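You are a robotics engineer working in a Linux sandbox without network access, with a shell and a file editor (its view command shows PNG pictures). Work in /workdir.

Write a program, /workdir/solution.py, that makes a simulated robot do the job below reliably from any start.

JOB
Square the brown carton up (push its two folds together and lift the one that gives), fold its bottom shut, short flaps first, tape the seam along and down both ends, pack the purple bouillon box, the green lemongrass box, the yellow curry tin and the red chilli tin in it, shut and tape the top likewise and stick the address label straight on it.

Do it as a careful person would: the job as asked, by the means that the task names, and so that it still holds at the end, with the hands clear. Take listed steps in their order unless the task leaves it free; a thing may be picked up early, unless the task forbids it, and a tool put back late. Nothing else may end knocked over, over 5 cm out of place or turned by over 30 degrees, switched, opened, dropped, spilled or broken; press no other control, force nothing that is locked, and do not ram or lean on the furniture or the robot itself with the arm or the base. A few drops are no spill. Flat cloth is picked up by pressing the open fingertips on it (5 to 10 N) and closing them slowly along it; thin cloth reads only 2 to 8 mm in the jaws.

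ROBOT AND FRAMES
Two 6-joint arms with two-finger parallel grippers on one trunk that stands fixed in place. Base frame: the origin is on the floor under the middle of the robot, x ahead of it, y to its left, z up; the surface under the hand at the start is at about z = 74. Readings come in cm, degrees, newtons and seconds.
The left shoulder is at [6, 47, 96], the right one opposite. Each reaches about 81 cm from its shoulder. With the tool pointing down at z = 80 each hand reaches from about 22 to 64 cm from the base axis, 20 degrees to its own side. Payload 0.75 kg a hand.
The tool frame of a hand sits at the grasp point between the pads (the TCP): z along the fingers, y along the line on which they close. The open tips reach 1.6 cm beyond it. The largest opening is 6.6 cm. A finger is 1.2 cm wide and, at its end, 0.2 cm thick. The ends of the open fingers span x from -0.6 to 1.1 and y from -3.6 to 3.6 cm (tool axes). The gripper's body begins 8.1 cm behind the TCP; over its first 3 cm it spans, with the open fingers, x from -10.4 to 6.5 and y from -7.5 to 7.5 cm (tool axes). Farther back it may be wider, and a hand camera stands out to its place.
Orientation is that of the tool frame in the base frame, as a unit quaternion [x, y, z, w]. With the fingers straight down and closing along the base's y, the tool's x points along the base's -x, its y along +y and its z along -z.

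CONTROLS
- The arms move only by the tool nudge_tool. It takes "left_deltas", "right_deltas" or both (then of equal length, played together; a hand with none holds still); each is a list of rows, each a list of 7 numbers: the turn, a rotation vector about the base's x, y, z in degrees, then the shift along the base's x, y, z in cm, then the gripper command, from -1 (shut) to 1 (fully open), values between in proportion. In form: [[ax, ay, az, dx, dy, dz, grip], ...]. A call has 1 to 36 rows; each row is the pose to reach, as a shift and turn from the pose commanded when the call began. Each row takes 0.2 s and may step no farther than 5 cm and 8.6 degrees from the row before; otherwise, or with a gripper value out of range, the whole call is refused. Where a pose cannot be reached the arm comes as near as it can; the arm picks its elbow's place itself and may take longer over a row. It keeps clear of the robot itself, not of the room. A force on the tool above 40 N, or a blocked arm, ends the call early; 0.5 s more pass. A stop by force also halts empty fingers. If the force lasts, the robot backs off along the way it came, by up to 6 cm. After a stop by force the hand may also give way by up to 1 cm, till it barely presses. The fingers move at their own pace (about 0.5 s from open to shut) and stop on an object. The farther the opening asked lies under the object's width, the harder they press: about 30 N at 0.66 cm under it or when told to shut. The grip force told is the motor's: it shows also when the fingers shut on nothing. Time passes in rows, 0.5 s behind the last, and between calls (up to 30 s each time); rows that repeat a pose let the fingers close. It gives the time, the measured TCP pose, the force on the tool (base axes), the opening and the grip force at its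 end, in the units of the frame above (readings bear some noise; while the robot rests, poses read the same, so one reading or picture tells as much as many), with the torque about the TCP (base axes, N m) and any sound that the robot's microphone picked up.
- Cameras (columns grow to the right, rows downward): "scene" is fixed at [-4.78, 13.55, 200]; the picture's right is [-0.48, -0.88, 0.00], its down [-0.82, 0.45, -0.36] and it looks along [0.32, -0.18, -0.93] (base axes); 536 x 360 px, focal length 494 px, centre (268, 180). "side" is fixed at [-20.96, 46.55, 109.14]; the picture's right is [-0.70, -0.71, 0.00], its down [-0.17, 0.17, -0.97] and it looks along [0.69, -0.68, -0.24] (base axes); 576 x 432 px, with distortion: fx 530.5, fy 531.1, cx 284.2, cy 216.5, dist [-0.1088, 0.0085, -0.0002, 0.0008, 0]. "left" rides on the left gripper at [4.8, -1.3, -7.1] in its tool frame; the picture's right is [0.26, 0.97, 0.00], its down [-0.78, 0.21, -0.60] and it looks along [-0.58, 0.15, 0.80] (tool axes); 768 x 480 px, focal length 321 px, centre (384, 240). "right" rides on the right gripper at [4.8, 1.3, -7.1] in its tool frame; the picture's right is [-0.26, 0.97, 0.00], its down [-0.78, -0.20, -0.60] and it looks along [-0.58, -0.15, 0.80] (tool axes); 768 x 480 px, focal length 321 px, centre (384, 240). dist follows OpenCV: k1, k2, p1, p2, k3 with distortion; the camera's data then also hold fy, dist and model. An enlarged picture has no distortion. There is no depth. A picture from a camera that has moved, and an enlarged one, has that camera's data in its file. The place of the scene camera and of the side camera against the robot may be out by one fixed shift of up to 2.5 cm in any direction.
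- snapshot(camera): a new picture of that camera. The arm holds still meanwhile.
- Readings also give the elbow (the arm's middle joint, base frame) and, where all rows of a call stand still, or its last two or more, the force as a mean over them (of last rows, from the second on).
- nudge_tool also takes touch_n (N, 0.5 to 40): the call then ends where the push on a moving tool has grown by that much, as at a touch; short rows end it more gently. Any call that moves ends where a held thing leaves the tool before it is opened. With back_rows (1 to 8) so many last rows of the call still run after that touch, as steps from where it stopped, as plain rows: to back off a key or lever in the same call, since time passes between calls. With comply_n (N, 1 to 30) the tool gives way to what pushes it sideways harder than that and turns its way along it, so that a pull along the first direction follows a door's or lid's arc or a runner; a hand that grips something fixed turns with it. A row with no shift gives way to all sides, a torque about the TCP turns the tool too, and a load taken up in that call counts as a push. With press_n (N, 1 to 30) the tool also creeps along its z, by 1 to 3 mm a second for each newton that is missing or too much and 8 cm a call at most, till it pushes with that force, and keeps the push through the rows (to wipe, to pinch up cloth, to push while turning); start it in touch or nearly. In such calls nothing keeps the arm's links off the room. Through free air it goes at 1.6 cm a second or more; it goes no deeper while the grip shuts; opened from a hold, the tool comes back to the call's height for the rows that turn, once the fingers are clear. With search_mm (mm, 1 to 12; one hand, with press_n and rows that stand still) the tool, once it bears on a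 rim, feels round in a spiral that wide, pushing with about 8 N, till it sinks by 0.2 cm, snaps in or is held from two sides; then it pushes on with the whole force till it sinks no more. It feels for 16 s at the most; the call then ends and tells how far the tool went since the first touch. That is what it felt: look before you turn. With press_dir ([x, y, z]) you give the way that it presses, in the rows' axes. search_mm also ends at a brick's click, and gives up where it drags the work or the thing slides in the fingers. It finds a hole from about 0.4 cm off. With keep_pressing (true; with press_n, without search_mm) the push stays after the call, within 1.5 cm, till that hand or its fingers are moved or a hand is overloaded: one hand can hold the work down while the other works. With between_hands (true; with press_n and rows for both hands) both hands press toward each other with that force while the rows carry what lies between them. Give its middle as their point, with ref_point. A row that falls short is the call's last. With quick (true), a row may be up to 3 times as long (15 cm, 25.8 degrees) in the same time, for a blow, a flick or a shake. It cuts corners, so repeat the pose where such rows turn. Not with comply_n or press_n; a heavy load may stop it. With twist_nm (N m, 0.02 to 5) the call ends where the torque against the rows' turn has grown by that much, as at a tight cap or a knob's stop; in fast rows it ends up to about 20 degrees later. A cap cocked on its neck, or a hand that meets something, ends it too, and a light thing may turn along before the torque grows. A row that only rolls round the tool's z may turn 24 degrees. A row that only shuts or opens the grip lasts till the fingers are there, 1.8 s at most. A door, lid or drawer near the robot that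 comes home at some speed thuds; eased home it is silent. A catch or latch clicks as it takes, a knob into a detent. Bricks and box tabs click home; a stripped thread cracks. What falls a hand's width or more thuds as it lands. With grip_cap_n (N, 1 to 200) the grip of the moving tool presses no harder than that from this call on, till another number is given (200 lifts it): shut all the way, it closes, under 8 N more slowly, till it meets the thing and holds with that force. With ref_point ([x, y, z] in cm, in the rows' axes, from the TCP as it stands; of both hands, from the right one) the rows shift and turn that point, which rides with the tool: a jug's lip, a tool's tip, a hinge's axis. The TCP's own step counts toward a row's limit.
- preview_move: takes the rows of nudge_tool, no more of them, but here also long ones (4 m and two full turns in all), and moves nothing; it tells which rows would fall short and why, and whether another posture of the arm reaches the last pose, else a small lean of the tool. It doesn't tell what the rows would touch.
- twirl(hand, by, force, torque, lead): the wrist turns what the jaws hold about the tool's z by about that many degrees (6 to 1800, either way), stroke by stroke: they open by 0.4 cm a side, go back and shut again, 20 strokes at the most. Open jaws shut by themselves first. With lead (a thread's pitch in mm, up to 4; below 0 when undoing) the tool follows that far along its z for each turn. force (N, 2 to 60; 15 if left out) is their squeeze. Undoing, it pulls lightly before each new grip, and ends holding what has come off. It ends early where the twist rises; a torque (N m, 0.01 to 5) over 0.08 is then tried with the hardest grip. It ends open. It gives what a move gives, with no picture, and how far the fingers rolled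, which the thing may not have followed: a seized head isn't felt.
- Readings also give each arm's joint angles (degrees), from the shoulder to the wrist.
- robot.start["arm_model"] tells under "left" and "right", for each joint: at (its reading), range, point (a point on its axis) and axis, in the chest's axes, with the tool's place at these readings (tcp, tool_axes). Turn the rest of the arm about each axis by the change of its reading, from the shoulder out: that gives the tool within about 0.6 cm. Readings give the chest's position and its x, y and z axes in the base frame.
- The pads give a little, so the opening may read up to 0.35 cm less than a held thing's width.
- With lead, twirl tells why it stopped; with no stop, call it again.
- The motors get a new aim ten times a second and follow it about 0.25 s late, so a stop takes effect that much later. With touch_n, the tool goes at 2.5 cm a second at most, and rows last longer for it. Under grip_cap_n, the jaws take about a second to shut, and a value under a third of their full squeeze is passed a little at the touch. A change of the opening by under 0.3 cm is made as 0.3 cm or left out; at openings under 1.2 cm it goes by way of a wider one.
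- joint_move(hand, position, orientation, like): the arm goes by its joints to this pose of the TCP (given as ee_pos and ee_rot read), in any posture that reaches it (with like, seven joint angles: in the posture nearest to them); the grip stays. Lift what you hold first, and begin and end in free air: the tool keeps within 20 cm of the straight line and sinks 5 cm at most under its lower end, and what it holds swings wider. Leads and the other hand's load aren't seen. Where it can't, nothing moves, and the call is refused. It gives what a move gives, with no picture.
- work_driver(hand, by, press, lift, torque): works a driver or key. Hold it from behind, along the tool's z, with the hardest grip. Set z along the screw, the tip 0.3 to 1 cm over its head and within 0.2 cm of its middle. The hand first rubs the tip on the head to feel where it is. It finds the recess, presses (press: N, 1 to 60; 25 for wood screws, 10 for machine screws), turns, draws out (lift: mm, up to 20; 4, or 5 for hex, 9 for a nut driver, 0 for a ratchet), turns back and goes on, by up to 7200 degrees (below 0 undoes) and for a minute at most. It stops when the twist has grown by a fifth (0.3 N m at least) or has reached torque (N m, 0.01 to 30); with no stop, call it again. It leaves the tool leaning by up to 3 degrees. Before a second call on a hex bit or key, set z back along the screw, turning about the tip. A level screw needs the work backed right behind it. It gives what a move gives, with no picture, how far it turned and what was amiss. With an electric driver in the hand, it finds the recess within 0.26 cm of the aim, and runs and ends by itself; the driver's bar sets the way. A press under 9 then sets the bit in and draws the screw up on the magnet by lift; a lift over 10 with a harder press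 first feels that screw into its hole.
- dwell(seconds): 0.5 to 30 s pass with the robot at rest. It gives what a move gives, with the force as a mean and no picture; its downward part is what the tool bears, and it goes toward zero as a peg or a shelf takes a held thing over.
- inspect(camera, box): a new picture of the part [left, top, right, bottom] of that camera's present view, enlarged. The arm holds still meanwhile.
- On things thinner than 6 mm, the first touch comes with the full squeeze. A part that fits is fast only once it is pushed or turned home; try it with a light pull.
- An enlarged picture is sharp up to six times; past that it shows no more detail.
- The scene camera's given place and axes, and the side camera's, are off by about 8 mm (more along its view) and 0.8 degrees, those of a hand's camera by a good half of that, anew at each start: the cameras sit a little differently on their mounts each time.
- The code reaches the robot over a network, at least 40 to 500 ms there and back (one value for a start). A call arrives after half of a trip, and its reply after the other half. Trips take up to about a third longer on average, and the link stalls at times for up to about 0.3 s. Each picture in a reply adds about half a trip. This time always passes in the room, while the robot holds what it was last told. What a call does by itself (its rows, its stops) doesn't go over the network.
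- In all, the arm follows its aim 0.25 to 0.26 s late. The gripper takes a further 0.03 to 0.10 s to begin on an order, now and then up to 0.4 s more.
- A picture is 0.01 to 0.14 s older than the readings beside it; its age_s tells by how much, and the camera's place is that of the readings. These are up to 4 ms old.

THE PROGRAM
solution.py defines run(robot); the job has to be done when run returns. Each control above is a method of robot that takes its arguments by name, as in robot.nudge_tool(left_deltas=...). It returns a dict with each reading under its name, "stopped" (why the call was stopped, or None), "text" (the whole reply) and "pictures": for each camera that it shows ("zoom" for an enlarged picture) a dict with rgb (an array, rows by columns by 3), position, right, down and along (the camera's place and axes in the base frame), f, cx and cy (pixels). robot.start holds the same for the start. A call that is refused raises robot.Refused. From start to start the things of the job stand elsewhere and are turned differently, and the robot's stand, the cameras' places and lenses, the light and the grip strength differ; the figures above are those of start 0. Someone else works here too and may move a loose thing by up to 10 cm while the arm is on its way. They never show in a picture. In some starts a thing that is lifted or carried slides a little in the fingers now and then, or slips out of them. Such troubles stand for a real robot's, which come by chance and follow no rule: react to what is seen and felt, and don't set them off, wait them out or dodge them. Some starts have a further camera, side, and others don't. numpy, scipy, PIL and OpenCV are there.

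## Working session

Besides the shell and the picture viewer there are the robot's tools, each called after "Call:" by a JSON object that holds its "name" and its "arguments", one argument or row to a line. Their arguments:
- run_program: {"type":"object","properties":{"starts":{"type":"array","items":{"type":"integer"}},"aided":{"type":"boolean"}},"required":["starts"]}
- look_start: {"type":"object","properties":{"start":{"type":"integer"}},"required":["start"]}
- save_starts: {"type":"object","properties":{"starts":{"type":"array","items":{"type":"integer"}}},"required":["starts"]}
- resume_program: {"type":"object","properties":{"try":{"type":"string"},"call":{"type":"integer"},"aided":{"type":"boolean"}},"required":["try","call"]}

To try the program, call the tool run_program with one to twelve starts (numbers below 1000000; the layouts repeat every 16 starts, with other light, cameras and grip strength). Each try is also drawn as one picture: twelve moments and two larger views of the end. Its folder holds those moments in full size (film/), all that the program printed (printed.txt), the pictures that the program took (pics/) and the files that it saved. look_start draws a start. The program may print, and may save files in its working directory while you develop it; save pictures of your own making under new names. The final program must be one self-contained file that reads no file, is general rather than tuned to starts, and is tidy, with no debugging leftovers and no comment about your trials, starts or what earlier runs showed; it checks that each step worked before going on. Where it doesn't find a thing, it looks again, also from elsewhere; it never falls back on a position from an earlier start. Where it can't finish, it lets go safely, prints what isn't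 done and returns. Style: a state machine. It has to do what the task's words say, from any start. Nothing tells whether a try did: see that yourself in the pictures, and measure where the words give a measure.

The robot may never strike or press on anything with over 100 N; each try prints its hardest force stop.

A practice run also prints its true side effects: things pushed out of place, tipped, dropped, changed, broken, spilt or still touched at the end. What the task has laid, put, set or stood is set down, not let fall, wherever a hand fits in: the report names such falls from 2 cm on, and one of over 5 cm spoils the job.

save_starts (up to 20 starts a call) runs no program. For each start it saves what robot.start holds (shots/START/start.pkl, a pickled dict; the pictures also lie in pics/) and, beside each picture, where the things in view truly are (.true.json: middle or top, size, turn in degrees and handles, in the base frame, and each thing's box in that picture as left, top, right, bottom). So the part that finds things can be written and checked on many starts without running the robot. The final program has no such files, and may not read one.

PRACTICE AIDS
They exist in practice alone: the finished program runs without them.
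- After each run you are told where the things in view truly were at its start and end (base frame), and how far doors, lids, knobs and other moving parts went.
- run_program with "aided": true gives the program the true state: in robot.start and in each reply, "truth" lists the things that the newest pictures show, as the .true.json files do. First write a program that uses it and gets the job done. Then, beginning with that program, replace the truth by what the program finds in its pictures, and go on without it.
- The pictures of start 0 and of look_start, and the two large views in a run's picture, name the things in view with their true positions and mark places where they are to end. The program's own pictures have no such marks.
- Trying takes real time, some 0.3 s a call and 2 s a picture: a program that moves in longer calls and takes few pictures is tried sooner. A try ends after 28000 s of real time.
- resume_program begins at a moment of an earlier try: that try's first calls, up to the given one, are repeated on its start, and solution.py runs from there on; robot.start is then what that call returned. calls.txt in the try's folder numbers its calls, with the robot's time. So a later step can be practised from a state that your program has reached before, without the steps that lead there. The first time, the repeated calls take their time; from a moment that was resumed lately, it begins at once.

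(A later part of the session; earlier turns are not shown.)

```bash
cd /workdir && cat src/p1_geometry.py src/p2_arms.py
```

```text
"""Erects a carton, tapes its bottom, packs it, tapes its top and labels it.

Lengths are in cm and angles in degrees; a pose is a 4 x 4 matrix in the base frame.
The job is a state machine (class Job). It first calibrates both arms and the scene
camera against the flat carton and then works from models fitted to the pictures.
"""
import cv2
import numpy as np
from scipy.spatial.transform import Rotation

X, Y, Z = np.eye(3)
TABLE = 74.0
TIP = 1.6
OPEN = 6.6


class Trouble(Exception):
    """A step did not work."""


# ------------------------------------------------------------------ geometry

def V(*values):
    return np.array(values, float)


def norm(v):
    return float(np.linalg.norm(v))


def unit(v):
    return np.asarray(v, float) / max(norm(v), 1e-9)


def sind(a):
    return np.sin(np.radians(a))


def cosd(a):
    return np.cos(np.radians(a))


def wrap(a):
    return (a + 180) % 360 - 180


def heading(a):
    return V(cosd(a), sind(a), 0)


def bearing(v):
    return float(np.degrees(np.arctan2(v[1], v[0])))


def tilt(toward, a):
    """Straight down, swung by a toward a level direction."""
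    return unit(toward) * sind(a) - Z * cosd(a)


def turn(axis, a):
    x, y, z = unit(axis)
    K = np.array([[0, -z, y], [z, 0, -x], [-y, x, 0]])
    return np.eye(3) + sind(a) * K + (1 - cosd(a)) * K @ K


def spin(v):
    return turn(v, norm(v))


def rotvec(R):
    return np.degrees(Rotation.from_matrix(R).as_rotvec())


def aim(z, x):
    """Axes with this z, and with x as near as can be to the given one."""
    z = unit(z)
    y = unit(np.cross(z, x))
    return np.column_stack([np.cross(y, z), y, z])


def pose(R=np.eye(3), p=(0, 0, 0)):
    T = np.eye(4)
    T[:3, :3], T[:3, 3] = R, p
    return T


def on_table(x, y, yaw):
    return pose(turn(Z, yaw), (x, y, TABLE))


def place_of(T):
    return V(T[0, 3], T[1, 3], bearing(T[:3, 0]))


def tip_pose(R, p, side=0.0):
    """Tool pose that puts the fingertip at tool y = side on the point p."""
    return pose(R, p - R @ V(0, side, TIP))


def nudged(x, pivot):
    """The motion by the shift x[:3] and the rotation vector x[3:6] about a pivot."""
    R = spin(x[3:6])
    return pose(R, pivot + x[:3] - R @ pivot)


def inv(T):
    return pose(T[:3, :3].T, -T[:3, :3].T @ T[:3, 3])


def at(T, p):
    return np.asarray(p, float) @ T[:3, :3].T + T[:3, 3]


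def shifted(T, d):
    return pose(T[:3, :3], T[:3, 3] + d)


def blend(A, B, t):
    return pose(spin(rotvec(B[:3, :3] @ A[:3, :3].T) * t) @ A[:3, :3], A[:3, 3] * (1 - t) + B[:3, 3] * t)


def gap(A, B):
    """Distance and angle between two poses."""
    cosine = (np.trace(B[:3, :3] @ A[:3, :3].T) - 1) / 2
    return V(norm(A[:3, 3] - B[:3, 3]), np.degrees(np.arccos(np.clip(cosine, -1, 1))))


def steps_between(A, B, cm, deg):
    return max(1, int(np.ceil(max(gap(A, B) / (cm, deg)) - 1e-6)))


def dense(poses, cm=3.0, deg=8.0):
    out = poses[:1]
    for A, B in zip(poses, poses[1:]):
        n = steps_between(A, B, cm, deg)
        out += [blend(A, B, (k + 1) / n) for k in range(n)]
    return out


def grid(x, y, z, n=2):
    """Points that fill a box; with n = 2 its corners."""
    return np.stack(np.meshgrid(*[np.linspace(*r, n) for r in (x, y, z)]), -1).reshape(-1, 3)


def drum(x, y, radius, z):
    """Corners of an upright cylinder."""
    return np.array([heading(a) * radius + (x, y, h) for a in range(0, 360, 20) for h in z])


def block(T, x, y, z, rounding=0.0):
    """An obstacle: the ranges x, y and z in the frame T, its upright edges rounded."""
    ranges = np.array([x, y, z], float)
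    return inv(T @ pose(p=ranges.mean(1))), np.diff(ranges)[:, 0] / 2 - (rounding, rounding, 0), rounding


def distance(blocks, points):
    """Signed distance of each point from the nearest block."""
    signed = lambda a, b: np.hypot(np.maximum(a, 0), np.maximum(b, 0)) + np.minimum(np.maximum(a, b), 0)
    out = np.full(len(points), 99.0)
    for T, half, rounding in blocks:
        x, y, z = (np.abs(at(T, points)) - half).T
        out = np.minimum(out, signed(signed(x, y) - rounding, z))
    return out


# ---------------------------------------------------------------------- arms

LIMITS = np.array([[-175, 175], [-104, 70], [24, 178], [-175, 175], [-105, 126], [-175, 175]], float)
UPPER_ARM, FOREARM, HAND = np.hypot(6, 30), 30.0, 20.0
ELBOW_KINK = np.degrees(np.arctan2(6, 30))
TOOL_AXES = np.column_stack([-Z, Y, X])
PARKED = V(-40, -25, 120, 0, 50, 0)
FURNITURE = [block(np.eye(4), (-50, 150), (-150, 150), (0, TABLE)),
             block(np.eye(4), (-30, 19), (-150, 150), (0, 85)),
             block(np.eye(4), (19, 150), (-150, -56), (0, 83)),
             block(np.eye(4), (19, 150), (36, 150), (0, 83))]


def hand_points(sign, width):
    """Points on the fingers, their rail, the wrist, the camera and its counterpart (tool frame)."""
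    fingers = [(sx * (0.55 + 0.33 * d if d < 7 else 2.0), sy * (width / 2 + y), TIP - d)
               for d in (0, 1.5, 3, 4.5, 6.4, 8.5) for sx in (1, -1) for sy in (1, -1)
               for y in (0.07 * max(0, d - 1.5), min(2.6, 0.2 + 0.37 * d))]
    return np.vstack([fingers, grid((-3, 2.7), (-7.5, 7.5), (-11, -8.1), 4), grid((-3.5, 2), (-2.5, 2.5), (-22, -11), 3),
                      grid((4.3, 6.5), (-1.3 * sign - 1.2, -1.3 * sign + 1.2), (-9.5, -7)),
                      grid((-11.5, -5), (-2.3, 2.3), (-14, -9), 3)])


class Arm:
    """One arm. All of its poses and joint angles are true ones: the readings plus the calibrated offsets."""

    def __init__(self, hands, side):
        self.hands, self.side, self.sign = hands, side, 1 if side == 'left' else -1
        self.shoulder = V(6, 47 * self.sign, 96)
        self.base = [block(pose(p=self.shoulder), (-11, 11), (-11, 11), (-30, 14), 11)]
        self.offset = np.zeros(6)
        self.shapes = [hand_points(self.sign, w) for w in range(8)]
        self.held = np.zeros((0, 3))
        self.jaws = OPEN
        # Per big joint: the way it last ran, its sag and dead band, and the doubt about those two.
        self.way = np.zeros(3)
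        self.slack = np.array([[0, 0.12], [-0.5, 0.65], [-0.2, 0.38]])
        self.doubt = np.array([np.diag(d) for d in ((0.05, 0.005), (0.2, 0.05), (0.2, 0.03))])

    def read(self, reply):
        self.reading = np.delete(V(*reply[self.side + '_joint angles']), 2)
        self.read_pose = pose(Rotation.from_quat(reply[self.side + '_ee_rot']).as_matrix(), reply[self.side + '_ee_pos'])
        self.force = V(*reply[self.side + '_wrist_force'])
        self.moment = V(*reply[self.side + '_moment']) * 100
        self.width = reply[self.side + '_grip_width']

    def resume(self):
        """Take the present pose as the commanded one, as the robot does after a stop."""
        self.command, self.goal, self.way = self.read_pose, self.pose, np.zeros(3)

    @property
    def q(self):
        return self.reading + self.offset

    @property
    def pose(self):
        return self.correction(self.reading, self.offset) @ self.read_pose

    @property
    def tip(self):
        return at(self.pose, (0, 0, TIP))

    @property
    def lag(self):
        return self.goal[:3, 3] - self.pose[:3, 3]

    def correction(self, reading, offset):
        return self.forward(reading + offset) @ inv(self.forward(reading))

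    def chain(self, q):
        """Tool pose, elbow and wrist."""
        R = turn(Z, -self.sign * q[0]) @ turn(Y, q[1])
        elbow = self.shoulder + R @ V(6, 0, 30)
        R = R @ turn(Y, q[2] - 90)
        wrist = elbow + R[:, 0] * FOREARM
        R = R @ turn(X, -self.sign * q[3]) @ turn(Y, q[4]) @ turn(X, -self.sign * q[5])
        return pose(R @ TOOL_AXES, wrist + R[:, 0] * HAND), elbow, wrist

    def forward(self, q):
        return self.chain(q)[0]

    def postures(self, T):
        """Both wrist postures for a pose; out of reach the elbow lies beyond its limit."""
        w = T[:3, 3] - HAND * T[:3, 2] - self.shoulder
        d = np.clip(norm(w), 5, UPPER_ARM + FOREARM - 0.02)
        corner = lambda a, b, c: np.degrees(np.arccos((a * a + b * b - c * c) / (2 * a * b)))
        q1 = bearing((w[2], np.hypot(w[0], w[1]))) - corner(UPPER_ARM, d, FOREARM) - ELBOW_KINK
        q2 = 180 - corner(UPPER_ARM, FOREARM, d) + ELBOW_KINK
        R = (turn(Z, bearing(w)) @ turn(Y, q1 + q2 - 90)).T @ T[:3, :3] @ TOOL_AXES.T
        bend = np.degrees(np.arccos(np.clip(R[0, 0], -1, 1)))
        return [V(-self.sign * bearing(w), q1, q2, -self.sign * bearing((-f * R[2, 0], f * R[1, 0])), f * bend,
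                  -self.sign * bearing((f * R[0, 2], f * R[0, 1]))) for f in (1, -1)]

    def margin(self, q):
        """Degrees to the nearest joint limit or to the straight wrist."""
        q = q - self.offset
        return min((q - LIMITS[:, 0]).min(), (LIMITS[:, 1] - q).min(), abs(q[4]) - 6)

    def track(self, poses, q):
        """The joint angles that carry on from q through the poses."""
        out = []
        for T in poses:
            q = q + min((wrap(p - q) for p in self.postures(T)), key=lambda d: np.abs(d).sum())
            out.append(q)
        return out

    def plan(self, path):
        """The margin and the first joint angles of the best posture for a path."""
        poses = dense(path)
        ways = [(min(map(self.margin, self.track(poses, q))), q) for q in self.postures(path[0])]
        return max(ways, key=lambda w: min(w[0], 10) - np.abs(w[1] - self.q).sum() / 200)

    def choose(self, options, path_of):
        """Of several options the one whose path is followed best."""
        def worth(option):
            path = path_of(option)
            margin, q = self.plan(path)
            room = distance(FURNITURE[1:], np.vstack([at(T, self.shapes[-1]) for T in path])).min()
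            return min(margin, 12) + 4 * min(room - 1, 0) - np.abs(q - self.q).sum() / 100
        return max(options, key=worth)

    def look_pose(self, eye, target, up):
        """The tool pose that sets the camera at eye, looking at target."""
        R = aim(target - eye, up) @ aim(V(-0.58, 0.15 * self.sign, 0.8), X).T
        return pose(R, eye - R @ V(4.8, -1.3 * self.sign, -7.1))

    def body(self, q, width=None):
        """Points on the arm and on what it holds, and their radii."""
        T, elbow, wrist = self.chain(q)
        t = np.linspace(0, 1, 8)[:, None]
        links = np.vstack([wrist + t * (elbow - wrist), wrist + t[:3] * (T[:3, 3] - wrist), elbow + t[:5] * (self.shoulder - elbow)])
        hand = np.vstack([self.shapes[int(np.clip(round(self.width if width is None else width), 0, 7))], self.held])
        return np.vstack([at(T, hand), links]), np.r_[np.zeros(len(hand)), np.full(len(links), 3.5)]

    def lead(self, path):
        """Commands that carry the joints through their dead band onto the wanted poses."""
        track, out = self.track([self.goal] + path, self.q), []
        for before, q in zip(track, track[1:]):
            self.way = np.clip(self.way + (q - before)[:3] / 0.08, -1, 1)
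            T = self.forward(q - self.offset + np.r_[self.slack[:, 0] + self.slack[:, 1] * self.way, 0, 0, 0])
            last = out[-1] if out else self.command
            out.append(blend(last, T, 1 / max(1, *gap(last, T) / (4.9, 8.4))))
        return out

    def learn(self, before):
        """Update sag and dead band from where a free move came to rest."""
        now = self.postures(self.read_pose)[0]
        miss = self.postures(self.command)[0] - now
        for j in range(3):
            h = V(1, self.way[j])
            error = miss[j] - h @ self.slack[j]
            if abs(h[1]) == 1 and (self.reading[j] - before[j]) * h[1] > 0.3 and abs(error) < 1.2:
                P = self.doubt[j] + np.diag([0.02, 0.0005])
                gain = P @ h / (h @ P @ h + 0.04)
                self.slack[j] += gain * error
                self.doubt[j] = P - np.outer(gain, h @ P)

    def play(self, path, jaws, **how):
        self.hands.play({self: path}, {self: jaws}, **how)

    def move(self, path, jaws=None, **how):
        self.hands.move({self: path}, {} if jaws is None else {self: jaws}, **how)

    def shift(self, d, **how):
        self.move(shifted(self.goal, d), **how)

    def grip(self, jaws, hold=1, **how):
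        self.move(self.goal, jaws, hold=hold, loaded=True, **how)

    def settle(self, T, times=2):
        """Correct the goal until the hand truly stands at T."""
        for _ in range(times):
            error = T[:3, 3] - self.pose[:3, 3]
            if norm(error) > 0.12:
                self.shift(0.8 * error, loaded=True)

    def feel(self, d, most, step=0.35):
        """Step along d until the hand stays behind; gives its pose at the touch."""
        behind = np.clip(self.lag @ d, -0.2, 0.2)
        for _ in range(int(most / step) + 1):
            last = self.pose[:3, 3]
            self.shift(d * step, loaded=True)
            if (self.pose[:3, 3] - last) @ d < step / 2 and (self.lag @ d - behind > 0.45 or -self.force @ d > 11):
                return self.pose
        raise Trouble('felt nothing where a surface should be')

    def swing(self, q, splits=2):
        """Go to a posture by the joints."""
        T, like = self.forward(q - self.offset), np.insert(q - self.offset, 2, 0)
        try:
            reply = self.hands.call('joint_move', hand=self.side, position=T[:3, 3].tolist(), like=like.tolist(),
                                    orientation=Rotation.from_matrix(T[:3, :3]).as_quat().tolist())
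        except self.hands.robot.Refused:
            if not splits:
                raise Trouble('the arm found no way') from None
            for x in ((self.q + q) / 2, q):
                self.swing(x, splits - 1)
            return
        self.resume()
        self.doubt[:, 0, 0] += (0.02, 0.4, 0.2)
        if reply['stopped']:
            raise Trouble(reply['stopped'])
        self.command = T

    def travel(self, q):
        for x in self.hands.route(self, q):
            self.swing(x)

    def goto(self, path):
        """Go to the first pose of a path, clear of everything, in a posture that can follow the rest."""
        margin, q = self.plan(path)
        if margin < 0:
            raise Trouble(f'out of the {self.side} arm\'s reach')
        self.travel(q)


class Hands:
    """Both arms, and the obstacles that they keep clear of."""

    def __init__(self, robot):
        self.robot, self.obstacles, self.rng = robot, {}, np.random.default_rng(1)
        self.arms = self.left, self.right = Arm(self, 'left'), Arm(self, 'right')
        for arm in self.arms:
            arm.read(robot.start)
            arm.resume()

    def call(self, name, **args):
        reply = getattr(self.robot, name)(**args)
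        for arm in self.arms:
            if arm.side + '_ee_pos' in reply:
                arm.read(reply)
        return reply

    def play(self, paths, jaws=None, loaded=False, carrying=False, **options):
        """One row per pose. loaded: the hands bear on something. carrying: losing a held thing is trouble."""
        n = max(map(len, paths.values()))
        padded = lambda rows: (list(rows) + [rows[-1]] * n)[:n]
        paths = {arm: padded(path) for arm, path in paths.items()}
        jaws = {arm: padded(np.atleast_1d((jaws or {}).get(arm, arm.jaws))) for arm in paths}
        first, restarts, heard = 0, 0, ''
        while first < n:
            last, rows, before = min(n, first + 36), {}, {arm: arm.reading for arm in paths}
            for arm, path in paths.items():
                C, led = arm.command, arm.lead(path[first:last])
                rows[arm.side + '_deltas'] = [
                    np.r_[rotvec(T[:3, :3] @ C[:3, :3].T), T[:3, 3] - C[:3, 3], np.clip(2 * w / OPEN - 1, -1, 1)].tolist()
                    for T, w in zip(led, jaws[arm][first:last])]
                arm.command, arm.goal, arm.jaws = led[-1], path[last - 1], jaws[arm][last - 1]
            reply = self.call('nudge_tool', **rows, **options)
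            stopped, heard = reply['stopped'], heard + reply['text']
            for arm in paths:
                if stopped or 'short' in reply['text']:
                    arm.resume()
                elif not loaded:
                    arm.learn(before[arm])
            if stopped:
                if carrying or restarts > 1 or 'held thing' not in stopped:
                    raise Trouble(stopped)
                restarts += 1
                last = min(range(first, last), key=lambda i: sum(gap(paths[arm][i], arm.pose) @ (1, 0.25) for arm in paths))
            first = last
        self.heard = heard

    def move(self, goals, jaws=None, cm=3.0, deg=6.5, hold=1, **how):
        """Straight through each hand's waypoints, all hands in step."""
        goals = {arm: [arm.goal] + (g if isinstance(g, list) else [g]) for arm, g in goals.items()}
        for arm in jaws or {}:
            goals.setdefault(arm, [arm.goal, arm.goal])
        paths = {arm: [] for arm in goals}
        for i in range(max(map(len, goals.values())) - 1):
            legs = {arm: (g[min(i, len(g) - 1)], g[min(i + 1, len(g) - 1)]) for arm, g in goals.items()}
            n = max(steps_between(A, B, cm, deg) for A, B in legs.values())
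            for arm, (A, B) in legs.items():
                paths[arm] += [blend(A, B, (k + 1) / n) for k in range(n)]
        self.play({arm: path + path[-1:] * hold for arm, path in paths.items()}, jaws, **how)

    def blocks(self, skip=()):
        return [b for name, blocks in self.obstacles.items() if name not in skip for b in blocks]

    def room(self, arm, q, blocks=None, width=None):
        """Clearance of a posture from the furniture, the arm's own base and the blocks (by default all things)."""
        points, radii = arm.body(q, width)
        things = FURNITURE + (self.blocks() if blocks is None else blocks)
        return min((distance(things, points) - radii).min(), distance(arm.base, points[radii == 0]).min())

    def allows(self, arm, path, blocks=None, width=None, room=0.35):
        """Whether an arm can follow a path and has room at its waypoints."""
        if max(norm(T[:3, 3] - HAND * T[:3, 2] - arm.shoulder) for T in path) > UPPER_ARM + FOREARM - 1:
            return False
        margin, q = arm.plan(path)
        return margin > 4 and all(self.room(arm, x, blocks, width) > room for x in arm.track(path, q))

    def route(self, arm, b, want=3.0):
        """Joint waypoints to the posture b that keep clear of everything, the other arm included."""
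        other = self.left if arm is self.right else self.right
        peer, peer_radii = (x[::2] for x in other.body(other.q))
        a, rng = arm.q, self.rng

        def room(q):
            points, radii = arm.body(q)
            apart = np.linalg.norm(points[::2, None] - peer, axis=2) - radii[::2, None] - peer_radii
            return min(self.room(arm, q), apart.min() - 2)

        def clear(p, q, room_p, room_q):
            A, B = arm.forward(p)[:3, 3], arm.forward(q)[:3, 3]
            n = int(np.abs((q - p) * (1, 1, 1, 0.4, 0.5, 0.3)).max() / 3) + 2
            for t in sorted(np.arange(1, n) / n, key=lambda t: abs(t - 0.5)):
                x = p + (q - p) * t
                P = arm.forward(x)[:3, 3]
                if P[2] < min(A[2], B[2]) - 4 or norm(P - A - (B - A) * t) > 16:
                    return False
                if room(x) < min(want, room_p - 0.3 + 8 * t, room_q - 0.3 + 8 * (1 - t)):
                    return False
            return True

        ends = room(a), room(b)
        if clear(a, b, *ends):
            return [b]
        trees = [[a]], [[b]]
        for k in range(500):
            x = a + (b - a) * rng.uniform() + rng.normal(0, (14, 12, 14, 20, 20, 20)) * (0.5 + k / 150) - (8, 12, 0, 0, 0, 0)
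            if arm.margin(x) < 4 or x[2] < 55 or room(x) < want + 0.5:
                continue
            links = []
            for tree, end in zip(trees, ends):
                near = sorted(tree[1:], key=lambda way: np.abs(way[-1] - x).sum())[:3]
                links.append(next((way for way in tree[:1] + near if clear(way[-1], x, end if len(way) == 1 else 9, 9)), None))
            if all(links):
                return links[0][1:] + [x] + links[1][::-1]
            for tree, way in zip(trees, links):
                if way:
                    tree.append(way + [x])
        raise Trouble(f'no free way for the {arm.side} arm')
```

```bash
cd /workdir && cat src/p3_vision.py src/p4_things.py
```

```text
# -------------------------------------------------------------------- vision

# Colours in the plane of log(R/G) and log(G/B): direction, spread and full strength.
HUES = dict(card=(58, 20, 0.38), tape=(62, 12, 0.8), yellow=(80, 11, 0.9), green=(125, 25, 0.45),
            red=(8, 20, 0.8), purple=(-64, 28, 0.35))


def table_white(rgb):
    """The colour of the grey table top: the commonest bright tone that is nearly neutral."""
    p = cv2.blur(rgb, (3, 3))[::3, ::3].reshape(-1, 3) + 1.0
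    p = p[p.mean(1) >= np.median(p.mean(1))]
    chroma, middle, white = np.log(p[:, :2] / p[:, 1:]), np.zeros(2), np.median(p, 0)
    for radius in (0.35, 0.2, 0.1, 0.06):
        near = np.linalg.norm(chroma - middle, axis=1) < radius
        if near.sum() > 20:
            middle, white = np.median(chroma[near], 0), np.median(p[near], 0)
    return white


def sample(image, uv):
    flat = uv.astype(np.float32).reshape(len(uv), -1, 2)
    return cv2.remap(image, flat[..., 0], flat[..., 1], cv2.INTER_LINEAR).reshape(uv.shape[:-1])


class View:
    """A picture and its camera; colours are taken relative to the table."""

    def __init__(self, picture, white):
        self.rgb, self.f, self.centre = picture['rgb'], picture['f'], V(picture['cx'], picture['cy']) - 0.5
        self.camera = pose(np.column_stack([picture[k] for k in ('right', 'down', 'along')]), picture['position'])
        self.size = V(*self.rgb.shape[1::-1])
        p = (cv2.GaussianBlur(self.rgb.astype(np.float32), (0, 0), 0.7) / white + 0.03).astype(np.float32)
        a, b = np.log(p[..., 0] / p[..., 1]), np.log(p[..., 1] / p[..., 2])
        self.light, self.hue, self.chroma = p.mean(2), np.degrees(np.arctan2(b, a)), np.hypot(a, b)
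        self.dark = self.shade(0.45)

    def shade(self, level):
        return ((self.light < level) & (self.chroma < 0.15) | (self.light < 0.09)).astype(np.float32)

    def hidden(self, colour):
        """Where the dark robot may hide a colour; small things have deep shadows that must not count."""
        return self.dark * 0 if colour == 'paper' else self.dark if colour == 'card' else self.shade(0.22)

    def tint(self, colour):
        """How strongly each pixel shows a colour, from 0 to 1."""
        if colour == 'paper':
            return np.clip((self.light - 0.45) / 0.7, 0, 1) * (self.chroma < 0.2)
        hue, spread, full = HUES[colour]
        strength = np.clip(self.chroma / full * 2 - 1.2, 0, 0.8) / 0.8 if colour == 'tape' else np.clip(self.chroma / full, 0, 1)
        tint = strength * np.clip(2 - np.abs(wrap(self.hue - hue)) / spread, 0, 1)
        return cv2.morphologyEx(tint, cv2.MORPH_CLOSE, np.ones((5, 5), np.uint8)) if colour in ('purple', 'green') else tint

    def local(self, points):
        return at(inv(self.camera), points)

    def flat(self, points):
        return self.centre + self.f * points[..., :2] / np.maximum(points[..., 2:], 1e-3)

    def pixel(self, points):
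        return self.flat(self.local(points))

    def shows(self, points):
        """Which points lie in the picture with no dark part of the robot on them."""
        uv = self.pixel(points)
        return ((uv > 2) & (uv < self.size - 3)).all(-1) & (sample(self.dark, uv) < 0.3)

    def outlines(self, solids):
        """Per convex solid (camera frame): its outline's pixels, and its corners as blends of the solid's."""
        out = {}
        for k, P in enumerate(solids):
            front, eye = P[:, 2] > 0.5, np.eye(len(P))
            W = [eye[i] for i in np.flatnonzero(front)]
            W += [eye[i] + (eye[j] - eye[i]) * (P[i, 2] - 0.5) / (P[i, 2] - P[j, 2])
                  for i in np.flatnonzero(front) for j in np.flatnonzero(~front)]
            if len(W) > 2:
                uv = self.flat(np.array(W) @ P)
                order = cv2.convexHull(uv.astype(np.float32), returnPoints=False)[:, 0]
                out[k] = uv[order], np.array(W)[order]
        return out

    def rim(self, solids):
        """Points on the solids' common silhouette: solid, blend of its corners, pixel, outward normal, pixels per mm."""
        cover, rows = np.zeros(self.light.shape, np.uint8), []
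        for k, (uv, W) in self.outlines(solids).items():
            cv2.fillConvexPoly(cover, np.round(uv * 8).astype(np.int32), 1, cv2.LINE_8, 3)
            depth = W @ solids[k][:, 2]
            for i in range(len(uv)):
                a, d = uv[i - 1], uv[i] - uv[i - 1] + 1e-9
                ends = np.sort([(4 - a) / d, (self.size - 5 - a) / d], axis=0)
                lo, hi = max(0, *ends[0]), min(1, *ends[1])
                n = int(norm(d) * (hi - lo) / max(3, 0.4 * self.f / max(depth[i - 1], depth[i], 12)) + 0.5)
                if n > 0:
                    t = (lo + (hi - lo) * (np.arange(n) + 0.5) / n)[:, None]
                    near = (1 - t) / depth[i - 1] + t / depth[i]
                    s = t / depth[i] / near
                    rows.append((np.full(n, k), W[i - 1] * (1 - s) + W[i] * s, a + t * d,
                                 np.tile(unit([d[1], -d[0]]), (n, 1)), 0.1 * self.f * near[:, 0]))
        if not rows:
            return None
        which, W, uv, normal, scale = map(np.concatenate, zip(*rows))
        across = np.maximum(scale, 1)[:, None, None] * normal[:, None] * V(2, 4.5, -2.5)[:, None]
        inside = sample(cover.astype(np.float32), uv[:, None] + across)
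        keep = (inside[:, :2].max(1) < 0.3) & (inside[:, 2] > 0.5) & (scale < 8)
        return [x[keep] for x in (which, W, uv, normal, scale)] if keep.any() else None


def find_edges(tint, dark, uv, step, reach):
    """After how many steps outward the colour ends, whether it does so against a free background,
    and whether the starting point is hidden."""
    w, rows = max(3, reach // 5), np.arange(len(uv))
    line = uv[:, None] + step[:, None] * np.arange(-reach - w - 1, reach + w + 2)[:, None]
    dark = sample(dark, line)
    colour, shade = (np.cumsum(np.pad(x, ((0, 0), (1, 0))), axis=1) for x in (sample(tint, line), dark))
    drop = (2 * colour[:, w:-w] - colour[:, :-2 * w] - colour[:, 2 * w:]) / w
    blocked = shade[:, 2 * w:] - shade[:, w:-w] > 0.4 * w
    offset = np.arange(drop.shape[1]) - reach - 1.5
    i = np.argmax((drop * ~blocked * np.exp(-0.5 * (offset / reach) ** 2))[:, 1:-1], axis=1) + 1
    a, b, c = drop[rows, i - 1], drop[rows, i], drop[rows, i + 1]
    good = (b > 0.33) & (b >= a) & (b >= c) & ~blocked[rows, i] & (dark[rows, i + 2 * w] < 0.5)
    return offset[i] + 0.5 * (a - c) / np.minimum(a - 2 * b + c, -1e-3), good, dark[:, reach + w - 2:reach + w + 6].max(1) > 0.5


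class Fit:
    """Fits the silhouette of model(x), a list of convex solids, to a colour in some views.

    spread holds the prior deviations, or the covariance, of x; reach is how far the rim is sought, in mm.
    share is the part of the visible rim that was found, count the number of its points."""

    def __init__(self, views, colour, model, start, spread, reach, tolerance=2.5):
        start, spread = np.array(start, float), np.asarray(spread, float)
        self.x, self.cov = start.copy(), spread if spread.ndim == 2 else np.diag(spread ** 2)
        self.share, self.count, prior = 0.0, 0, np.linalg.inv(self.cov)
        images = [(view, view.tint(colour), view.hidden(colour)) for view in views]
        reaches = [reach] + [int(max(5, reach * 0.62 ** k)) for k in range(int(np.log(max(reach, 5) / 5) / 0.478) + 3)]
        for reach in reaches:
            variants = [np.array(model(self.x + d)) for d in np.vstack([0 * start, 0.01 * np.eye(len(start))])]
            parts = [p for p in (self.measure(*image, variants, reach) for image in images) if p]
            if not parts:
                self.share, self.count = 0.0, 0
                return
            J, found, good, hidden = map(np.concatenate, zip(*parts))
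            step = np.zeros(len(start))
            for scale in (1.0, 0.6, 0.4, 0.3):
                weight = good / (1 + ((found - J @ step) / (scale * reach)) ** 2) ** 2 / max(2.0, reach / 3) ** 2
                self.cov = np.linalg.inv(J.T * weight @ J + prior)
                step = self.cov @ (J.T * weight @ found + prior @ (start - self.x))
            self.x += step
            hit = good & (np.abs(found - J @ step) < tolerance)
            self.count, self.share = int(hit.sum()), hit.sum() / max(1, (hit | ~hidden).sum())

    @staticmethod
    def measure(view, tint, dark, variants, reach):
        """Per rim point: its motion with each parameter and its distance to the edge (mm), and find_edges' flags."""
        rim = view.rim(view.local(variants[0]))
        if rim is None:
            return None
        which, W, uv, normal, scale = rim
        stride = np.maximum(scale, 0.9)
        found, good, hidden = find_edges(tint, dark, uv, normal * stride[:, None], reach)
        across = np.array([np.sum(view.pixel(np.einsum('nk,nkj->nj', W, S[which])) * normal, 1) for S in variants])
        return ((across[1:] - across[0]) / 0.01 / scale).T, found * stride / scale, good, hidden


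def search(view, colour, solids, level, region, yaws, around=None):
    """Slide the solids' footprint over a level; gives its best contrast, x, y and yaw in the region (x0, x1, y0, y1)."""
    k = 3.0
    r = int(k * (max(np.linalg.norm(S[:, :2], axis=1).max() for S in list(solids) + (around or [])) + 2))
    xs, ys = (np.arange(lo * k - r, hi * k + r) / k for lo, hi in (region[:2], region[2:]))
    image = sample(view.tint(colour), view.pixel(np.stack(np.meshgrid(xs, ys, [level]), -1)[:, :, 0]))

    def footprint(shapes, yaw):
        mask = np.zeros((2 * r + 1, 2 * r + 1), np.uint8)
        for S in shapes:
            cv2.fillConvexPoly(mask, cv2.convexHull(np.round((S @ turn(Z, yaw).T)[:, :2] * k + r).astype(np.int32)), 1)
        return mask

    best = []
    for yaw in yaws:
        inside = footprint(solids, yaw)
        ring = (footprint(around, yaw) if around else cv2.dilate(inside, cv2.getStructuringElement(cv2.MORPH_ELLIPSE, (11, 11)))) & (1 - inside)
        score = cv2.matchTemplate(image, (inside / inside.sum() - ring / ring.sum()).astype(np.float32), cv2.TM_CCORR)
        row, column = np.unravel_index(score.argmax(), score.shape)
        best.append((float(score.max()), xs[column + r], ys[row + r], yaw))
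    return max(best)


def likeliest(views, colour, model, options):
    """The option whose silhouette covers the most of a colour and the least of anything else."""
    images = [((view.tint(colour) - 0.45) * (1 - view.hidden(colour)))[::2, ::2] for view in views]

    def score(x):
        solids, total = model(x), 0.0
        for view, evidence in zip(views, images):
            cover = np.zeros(evidence.shape, np.uint8)
            for uv, _ in view.outlines(view.local(solids)).values():
                cv2.fillConvexPoly(cover, np.round(uv * 4).astype(np.int32), 1, cv2.LINE_8, 3)
            total += float(np.sum(evidence * cover))
        return total
    return max(options, key=score)


def coverage(view, points, aside):
    """The share of the points that are browner or glossier than the card on both sides; None if too few are visible."""
    seen = points[view.shows(points) & view.shows(points + aside) & view.shows(points - aside)]
    if len(seen) < 0.7 * len(points):
        return None
    more = lambda image: np.minimum(*[sample(image, view.pixel(seen)) - sample(image, view.pixel(seen + d)) for d in (aside, -aside)])
    return float(np.mean((more(view.chroma) > 0.08) | (more(np.log(view.light)) > 0.2)))


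class Eyes:
    """The cameras. errors holds what calibration finds: the scene camera's shift and turn, then for each arm
    its joint offsets and its camera's shift and turn on the mount, then the flat carton's x, y and yaw."""

    def __init__(self, hands):
        self.hands, pictures = hands, hands.robot.start['pictures']
        self.white = {name: table_white(pictures[name]['rgb']) for name in ('scene', 'left', 'right')}
        self.forget()
        self.overview = self.view(pictures['scene'])

    def forget(self):
        self.errors = np.zeros(33)
        self.doubt = np.diag(np.r_[[1.8] * 3, [0.6] * 3, ([2.0] * 6 + [0.3, 0.3, 0.5] + [0.4] * 3) * 2, 5, 5, 5] ** 2)

    def true_camera(self, view, errors):
        if view.arm is None:
            return nudged(errors, view.given[:3, 3]) @ view.given
        own = errors[6:18] if view.arm.side == 'left' else errors[18:30]
        return view.arm.correction(view.reading, own[:6]) @ view.given @ nudged(own[6:], np.zeros(3))

    def view(self, picture, arm=None):
        view = View(picture, self.white[arm.side if arm else 'scene'])
        view.given, view.arm, view.reading = view.camera, arm, arm and arm.reading
        view.camera = self.true_camera(view, self.errors)
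        return view

    def hand(self, arm):
        return self.view(self.hands.call('snapshot', camera=arm.side)['pictures'][arm.side], arm)

    def scene(self, points=None, border=5.0):
        """The scene camera's picture, enlarged on the points if there are any."""
        if points is None:
            return self.view(self.hands.call('snapshot', camera='scene')['pictures']['scene'])
        whole, points = self.overview, np.reshape(points, (-1, 3))
        uv, pad = whole.pixel(points), border * whole.f / whole.local(points)[:, 2].min()
        half = whole.size * np.clip(((np.ptp(uv, axis=0) / 2 + pad) / whole.size).max(), 1 / 12, 0.5)
        middle = np.clip((uv.min(0) + uv.max(0)) / 2, half, whole.size - half)
        box = [int(round(c)) for c in np.r_[middle - half, middle + half]]
        return self.view(self.hands.call('inspect', camera='scene', box=box)['pictures']['zoom'])

    def calibrate(self, view, solids):
        """Refine the errors from one more picture of the flat carton; tells whether it fitted."""
        def model(x):
            camera = nudged(x[33:], view.camera[:3, 3]) @ self.true_camera(view, x)
            return at(view.camera @ inv(camera) @ on_table(*x[30:33]), solids)
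        view.camera = self.true_camera(view, self.errors)
        doubt = np.diag(np.r_[np.zeros(33), [0.08] * 3, [0.15] * 3] ** 2)
        doubt[:33, :33] = self.doubt
        unsure = view.arm is None or np.trace(self.doubt[6:12, 6:12] if view.arm.side == 'left' else self.doubt[18:24, 18:24]) > 12
        fit = Fit([view], 'card', model, np.r_[self.errors, np.zeros(6)], doubt, 70 if unsure else 25)
        if fit.share < 0.7 or fit.count < 60:
            return False
        self.errors, self.doubt = fit.x[:33], fit.cov[:33, :33]
        self.overview.camera = self.true_camera(self.overview, self.errors)
        for arm, offset in zip(self.hands.arms, (self.errors[6:12], self.errors[18:24])):
            arm.offset = offset
            arm.goal = arm.pose
        return True


# -------------------------------------------------------------------- things

BOARD, FLAP = 0.35, 7.55
FRONT, RIGHT, BACK, LEFT = range(4)
CUBE = grid((0, 1), (0, 1), (0, 1))
ROLLER, HANDLE = V(14.15, -5.05, 0), V(-5.6, -1.8, 0)
GUN_LEVEL = 2.9


def carton_solids(square, upper, lower):
    """Walls and flaps in the front wall's frame: x along it, y from the upper flaps to the lower ones, z inward.
    square is the angle between the walls; a flap's angle is 0 when open and 90 when shut."""
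    across, corner, out = V(cosd(square), 0, sind(square)), V(-11, 0, BOARD / 2), []
    for k, (d, length) in enumerate(((X, 22), (across, 15), (-X, 22), (-across, 15))):
        outward, half = V(d[2], 0, -d[0]), (5.1, 4.72)[k % 2]
        out.append(corner - Y * half + CUBE @ np.array([d * length, Y * 2 * half, outward * BOARD]))
        for end, a in ((-Y, upper[k]), (Y, lower[k])):
            along, face = end * cosd(a) - outward * sind(a), outward * cosd(a) + end * sind(a)
            hinge = corner + end * half + (outward - face) * BOARD / 2 + d * BOARD
            out.append(hinge + CUBE @ np.array([d * (length - 2 * BOARD), along * FLAP, face * BOARD]))
        corner = corner + d * length
    return np.array(out)


def alike(*solids):
    """The solids with equally many corners."""
    return np.array([np.resize(S, (max(map(len, solids)), 3)) for S in solids])


FLAT_CARTON = carton_solids(2, [0] * 4, [0] * 4) + Z * BOARD / 2
GUN_RED = alike(drum(3.7, 0.9, 3.7, (2.4, 2.6)), grid((-15.3, -2.4), (-2.85, -0.75), (-1.5, 1.5)))
GUN_TAPE = alike(drum(3.7, 0.9, 5.42, (-2.4, 2.4)), drum(*ROLLER[:2], 1.25, (-2.4, 2.4)))


class Thing:
    """Something rigid that lies on the table. place is its x, y and yaw, once it has been seen.
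    extents are the blocks that it takes up; region and yaws tell where it is sought."""

    def __init__(self, name, colour, solids, extents, region, yaws, around=None):
        self.name, self.colour, self.solids, self.extents = name, colour, solids, extents
        self.region, self.yaws, self.around, self.place, self.level = region, yaws, around, None, 0.0

    def posed(self, place):
        return shifted(on_table(*place), Z * self.level)

    @property
    def pose(self):
        return self.posed(self.place)

    @property
    def points(self):
        return at(self.pose, self.solids).reshape(-1, 3)

    def blocks(self, place=None):
        return [block(self.posed(self.place if place is None else place), *extent) for extent in self.extents]

    def fit(self, views, place, spread=0.8, reach=12):
        """Refine a place; tells whether the thing is there."""
        spread = spread, spread, 5 * spread if len(self.yaws) > 1 else 1e-3
        fit = Fit(views, self.colour, lambda x: at(self.posed(x), self.solids), place, spread, reach)
        found = fit.share > 0.55 and fit.count > 14 and np.trace(fit.cov[:2, :2]) < 0.06
        if found:
            self.place = fit.x
        return found

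    def seek(self, view, region=None):
        """The likeliest place in a picture, or None."""
        top = TABLE + self.level + self.solids[0][:, 2].max() - 0.3
        score, *place = search(view, self.colour, self.solids, top, region or self.region, self.yaws, self.around)
        return V(*place) if score > 0.3 else None


class Good(Thing):
    """One of the things to pack; row is its side of the carton."""

    def __init__(self, name, colour, size, row):
        length, self.width, self.height = size
        self.row, self.round, r = row, length == self.width, self.width / 2
        extent = (-length / 2, length / 2), (-r, r), (0, self.height)
        if self.round:
            solids = alike(drum(0, 0, r - 0.3, (self.height - 0.05, self.height)), drum(0, 0, r - 0.12, (0, self.height - 0.9)))
            self.hull = drum(0, 0, r, extent[2])
        else:
            solids, self.hull = alike(grid(*extent)), grid(*extent, 4)
        super().__init__(name, colour, solids, [extent + (r * self.round,)], (18, 68, -34, 36), [0] if self.round else range(0, 180, 6))

    def grasp(self, side, lean, off=0.0):
        """Tool pose in the thing's frame; the hand leans toward the given side, where its camera is."""
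        return pose(turn(Z, side)) @ tip_pose(aim(tilt(-X, lean), X), V(off, 0, self.height - 2.5))

    def sides(self, step):
        return range(0, 360, step if self.round else 180)


def new_things():
    """The goods in the order of packing, the flat carton, the tape gun and the label on its feeder."""
    goods = [Good('purple bouillon box', 'purple', (9.8, 5.0, 3.2), 1), Good('green lemongrass box', 'green', (11.0, 4.4, 3.4), -1),
             Good('yellow curry tin', 'yellow', (5.2, 5.2, 3.8), 1), Good('red chilli tin', 'red', (4.6, 4.6, 3.6), -1)]
    flat = Thing('carton', 'card', FLAT_CARTON, [((-11.4, 26.4), (-12.7, 12.7), (0, 1.4))], (22, 62, -36, 10), range(-150, -28, 4))
    gun = Thing('tape gun', 'red', GUN_RED + Z * GUN_LEVEL,
                [((-15.4, -2), (-3, -0.6), (0, 4.6)), ((-1.8, 9.2), (-4.6, 6.4), (0, 6), 5.5), ((-3, 15.4), (-6.3, -1), (0, 5.5))],
                (26, 72, -68, -20), range(-80, 81, 4))
    paper, feeder = ((-5.7, 5.7), (-3.8, 3.8), (7.48, 7.52)), ((-3.4, 8.5), (-6, 6), (0, 7.5))
    label = Thing('address label', 'paper', alike(grid(*paper)), [paper, feeder], (42, 70, -4, 32), range(-50, 51, 4), [grid(*feeder)])
    return goods, flat, gun, label


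class Box:
    """The erected carton, which stands on its open flaps or, once upright, on its taped bottom.
    state holds its x, y and yaw, the angle between its walls and the angles of its upper and lower flaps.
    Its frame lies on the table under its middle, with x along the seam to the right and y to the back."""

    def __init__(self, place, square, upright):
        self.name, self.upright, self.level = 'carton', upright, 5.25 if upright else 12.6
        self.state = np.r_[place, square, [0] * 4, [90 * upright] * 4].astype(float)
        self.top = self.level + 5.1 + BOARD

    @property
    def pose(self):
        return on_table(*self.state[:3])

    @property
    def flaps(self):
        return self.state[4:8]

    def solids(self, state):
        T = on_table(*state[:3]) @ pose(np.column_stack([X, -Z, Y]), Z * self.level - 7.5 * heading(state[3]) - Y * BOARD / 2)
        return at(T, carton_solids(state[3], state[4:8], state[8:]))

    @property
    def points(self):
        return self.solids(self.state).reshape(-1, 3)

    def blocks(self):
        """The space within the walls, up to the highest flap, and the upper flaps."""
        x = 11 + BOARD + 7.5 * abs(cosd(self.state[3]))
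        return [block(self.pose, (-x, x), (-7.5 - BOARD, 7.5 + BOARD), (0, self.points[:, 2].max() - TABLE))] + self.shell()[1::2]

    def shell(self):
        """The walls and the upper flaps as obstacles."""
        out = []
        for k, half in enumerate((11, 7.5, 11, 7.5)):
            out += [block(self.hinge(k), (-half, half), (-BOARD, 0), (-10, 0)),
                    block(self.hinge(k) @ pose(turn(X, -self.flaps[k])), (-half, half), (-BOARD, 0), (0, FLAP))]
        return out

    def hinge(self, k):
        """Frame in the middle of an upper flap's crease: y inward, z up."""
        across = heading(self.state[3])
        middle, inward = ((-7.5 * across, Y), (11 * X, np.cross(Z, across)), (7.5 * across, -Y), (-11 * X, np.cross(across, Z)))[k]
        return self.pose @ pose(np.column_stack([np.cross(inward, Z), inward, Z]), middle + Z * (self.level + (5.1, 4.72)[k % 2]))

    def short_flap_angle(self, k, views):
        """The angle at which a short flap's free edge lies on the sharpest change of shade in the pictures."""
        def contrast(view, a):
            edge = at(self.hinge(k), [on_flap(a, FLAP, -BOARD / 2, x) for x in range(-6, 7)])
            uv = view.pixel(edge)
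            d = unit(uv[-1] - uv[0])[::-1] * (1, -1) * 0.55 * view.f / view.local(edge)[:, 2:]
            free = ((uv > 20) & (uv < view.size - 20)).all(1) & (sample(view.dark, uv + d) + sample(view.dark, uv - d) < 1.2)
            if free.sum() < 4:
                return 0.05
            return sum(abs(np.median((sample(x, uv + d) - sample(x, uv - d))[free])) for x in (np.log(view.light), view.chroma))
        return max(range(-10, 108, 3), key=lambda a: sum(np.sqrt(contrast(view, a)) for view in views))

    def fit(self, views, wide=False):
        """Refine the state by the carton's silhouette; wide looks far around."""
        state = self.state.copy()
        vary = lambda i, values: likeliest(views, 'card', self.solids, [state + np.eye(12)[i] * (x - state[i]) for x in values])
        for span in (12, 6, 3) if wide else ():
            for i, scale in ((0, 1), (1, 1), (2, 5), (0, 1), (1, 1), (2, 5)):
                state = vary(i, state[i] + scale * np.linspace(-span, span, 13))
        fit = Fit(views, 'card', self.solids, state, [1, 1, 4, 2.5] + [6] * 4 + [0.5 if self.upright else 5] * 4, 24, 3.0)
        found = fit.share > 0.7 and fit.count > 50
        if found:
            self.state = fit.x
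        return found


def on_flap(a, r, off=0.0, x=0.0):
    """In a hinge's frame: the point r from the crease and off above the outer face of a flap at the angle a."""
    return V(x, r * sind(a) - (BOARD + off) * cosd(a), r * cosd(a) + (BOARD + off) * sind(a))


def flap_pinch(a, camera, lean=0.0, r=5.3, x=0.0):
    """Tool pose round a flap, with the camera toward x (1) or -x (-1) and the hand leaning that way."""
    return tip_pose(turn(X, -a) @ aim(tilt(-camera * X, lean), camera * X), on_flap(a, r, -BOARD / 2, x))


def fingertip(p, camera, out, lean=0.0, width=OPEN):
    """Tool pose with the inner fingertip at p, the hand tilted out over the wall."""
    R = aim(tilt(Y, out) * cosd(lean) - camera * X * sind(lean), camera * X)
    return tip_pose(R, p, np.sign(R[1, 1]) * (width / 2 + 0.1))


def give(a, most):
    """How far arm and carton yield while a flap is pushed through the angle a."""
    return Y * most * np.clip(a / 25, 0, 1) * max(0, cosd(a)) * (1 + a / 150)


def tuck(camera, first, out):
    """Rows of angle, tool pose and opening that push a short flap round and squeeze it to its wall."""
    rows = []
    for a in np.r_[np.arange(first, 90, 7.5), np.linspace(90, 161, 10)]:
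        p = on_flap(a, np.interp(a, (90, 161), (5.6, 4.7)), 0.1, -1.5 * camera) + give(a, 1.0)
        t = np.interp(a, (0, 80, 161), (out, 22, 17))
        width = OPEN if a < 100 else min(OPEN, (p[1] + 0.3) / cosd(t))
        rows.append((a, fingertip(p, camera, t, np.interp(a, (50, 100), (0, 12)), width), width))
    return rows


def gun_pose(x, z, lean):
    """The hanging gun in the frame of the carton's top: its roller at x and z, its handle leaning to the left."""
    along = tilt(X, lean)
    R = np.column_stack([along, np.cross(-Y, along), -Y])
    return pose(R, V(x, 0, z) - R @ ROLLER)
```

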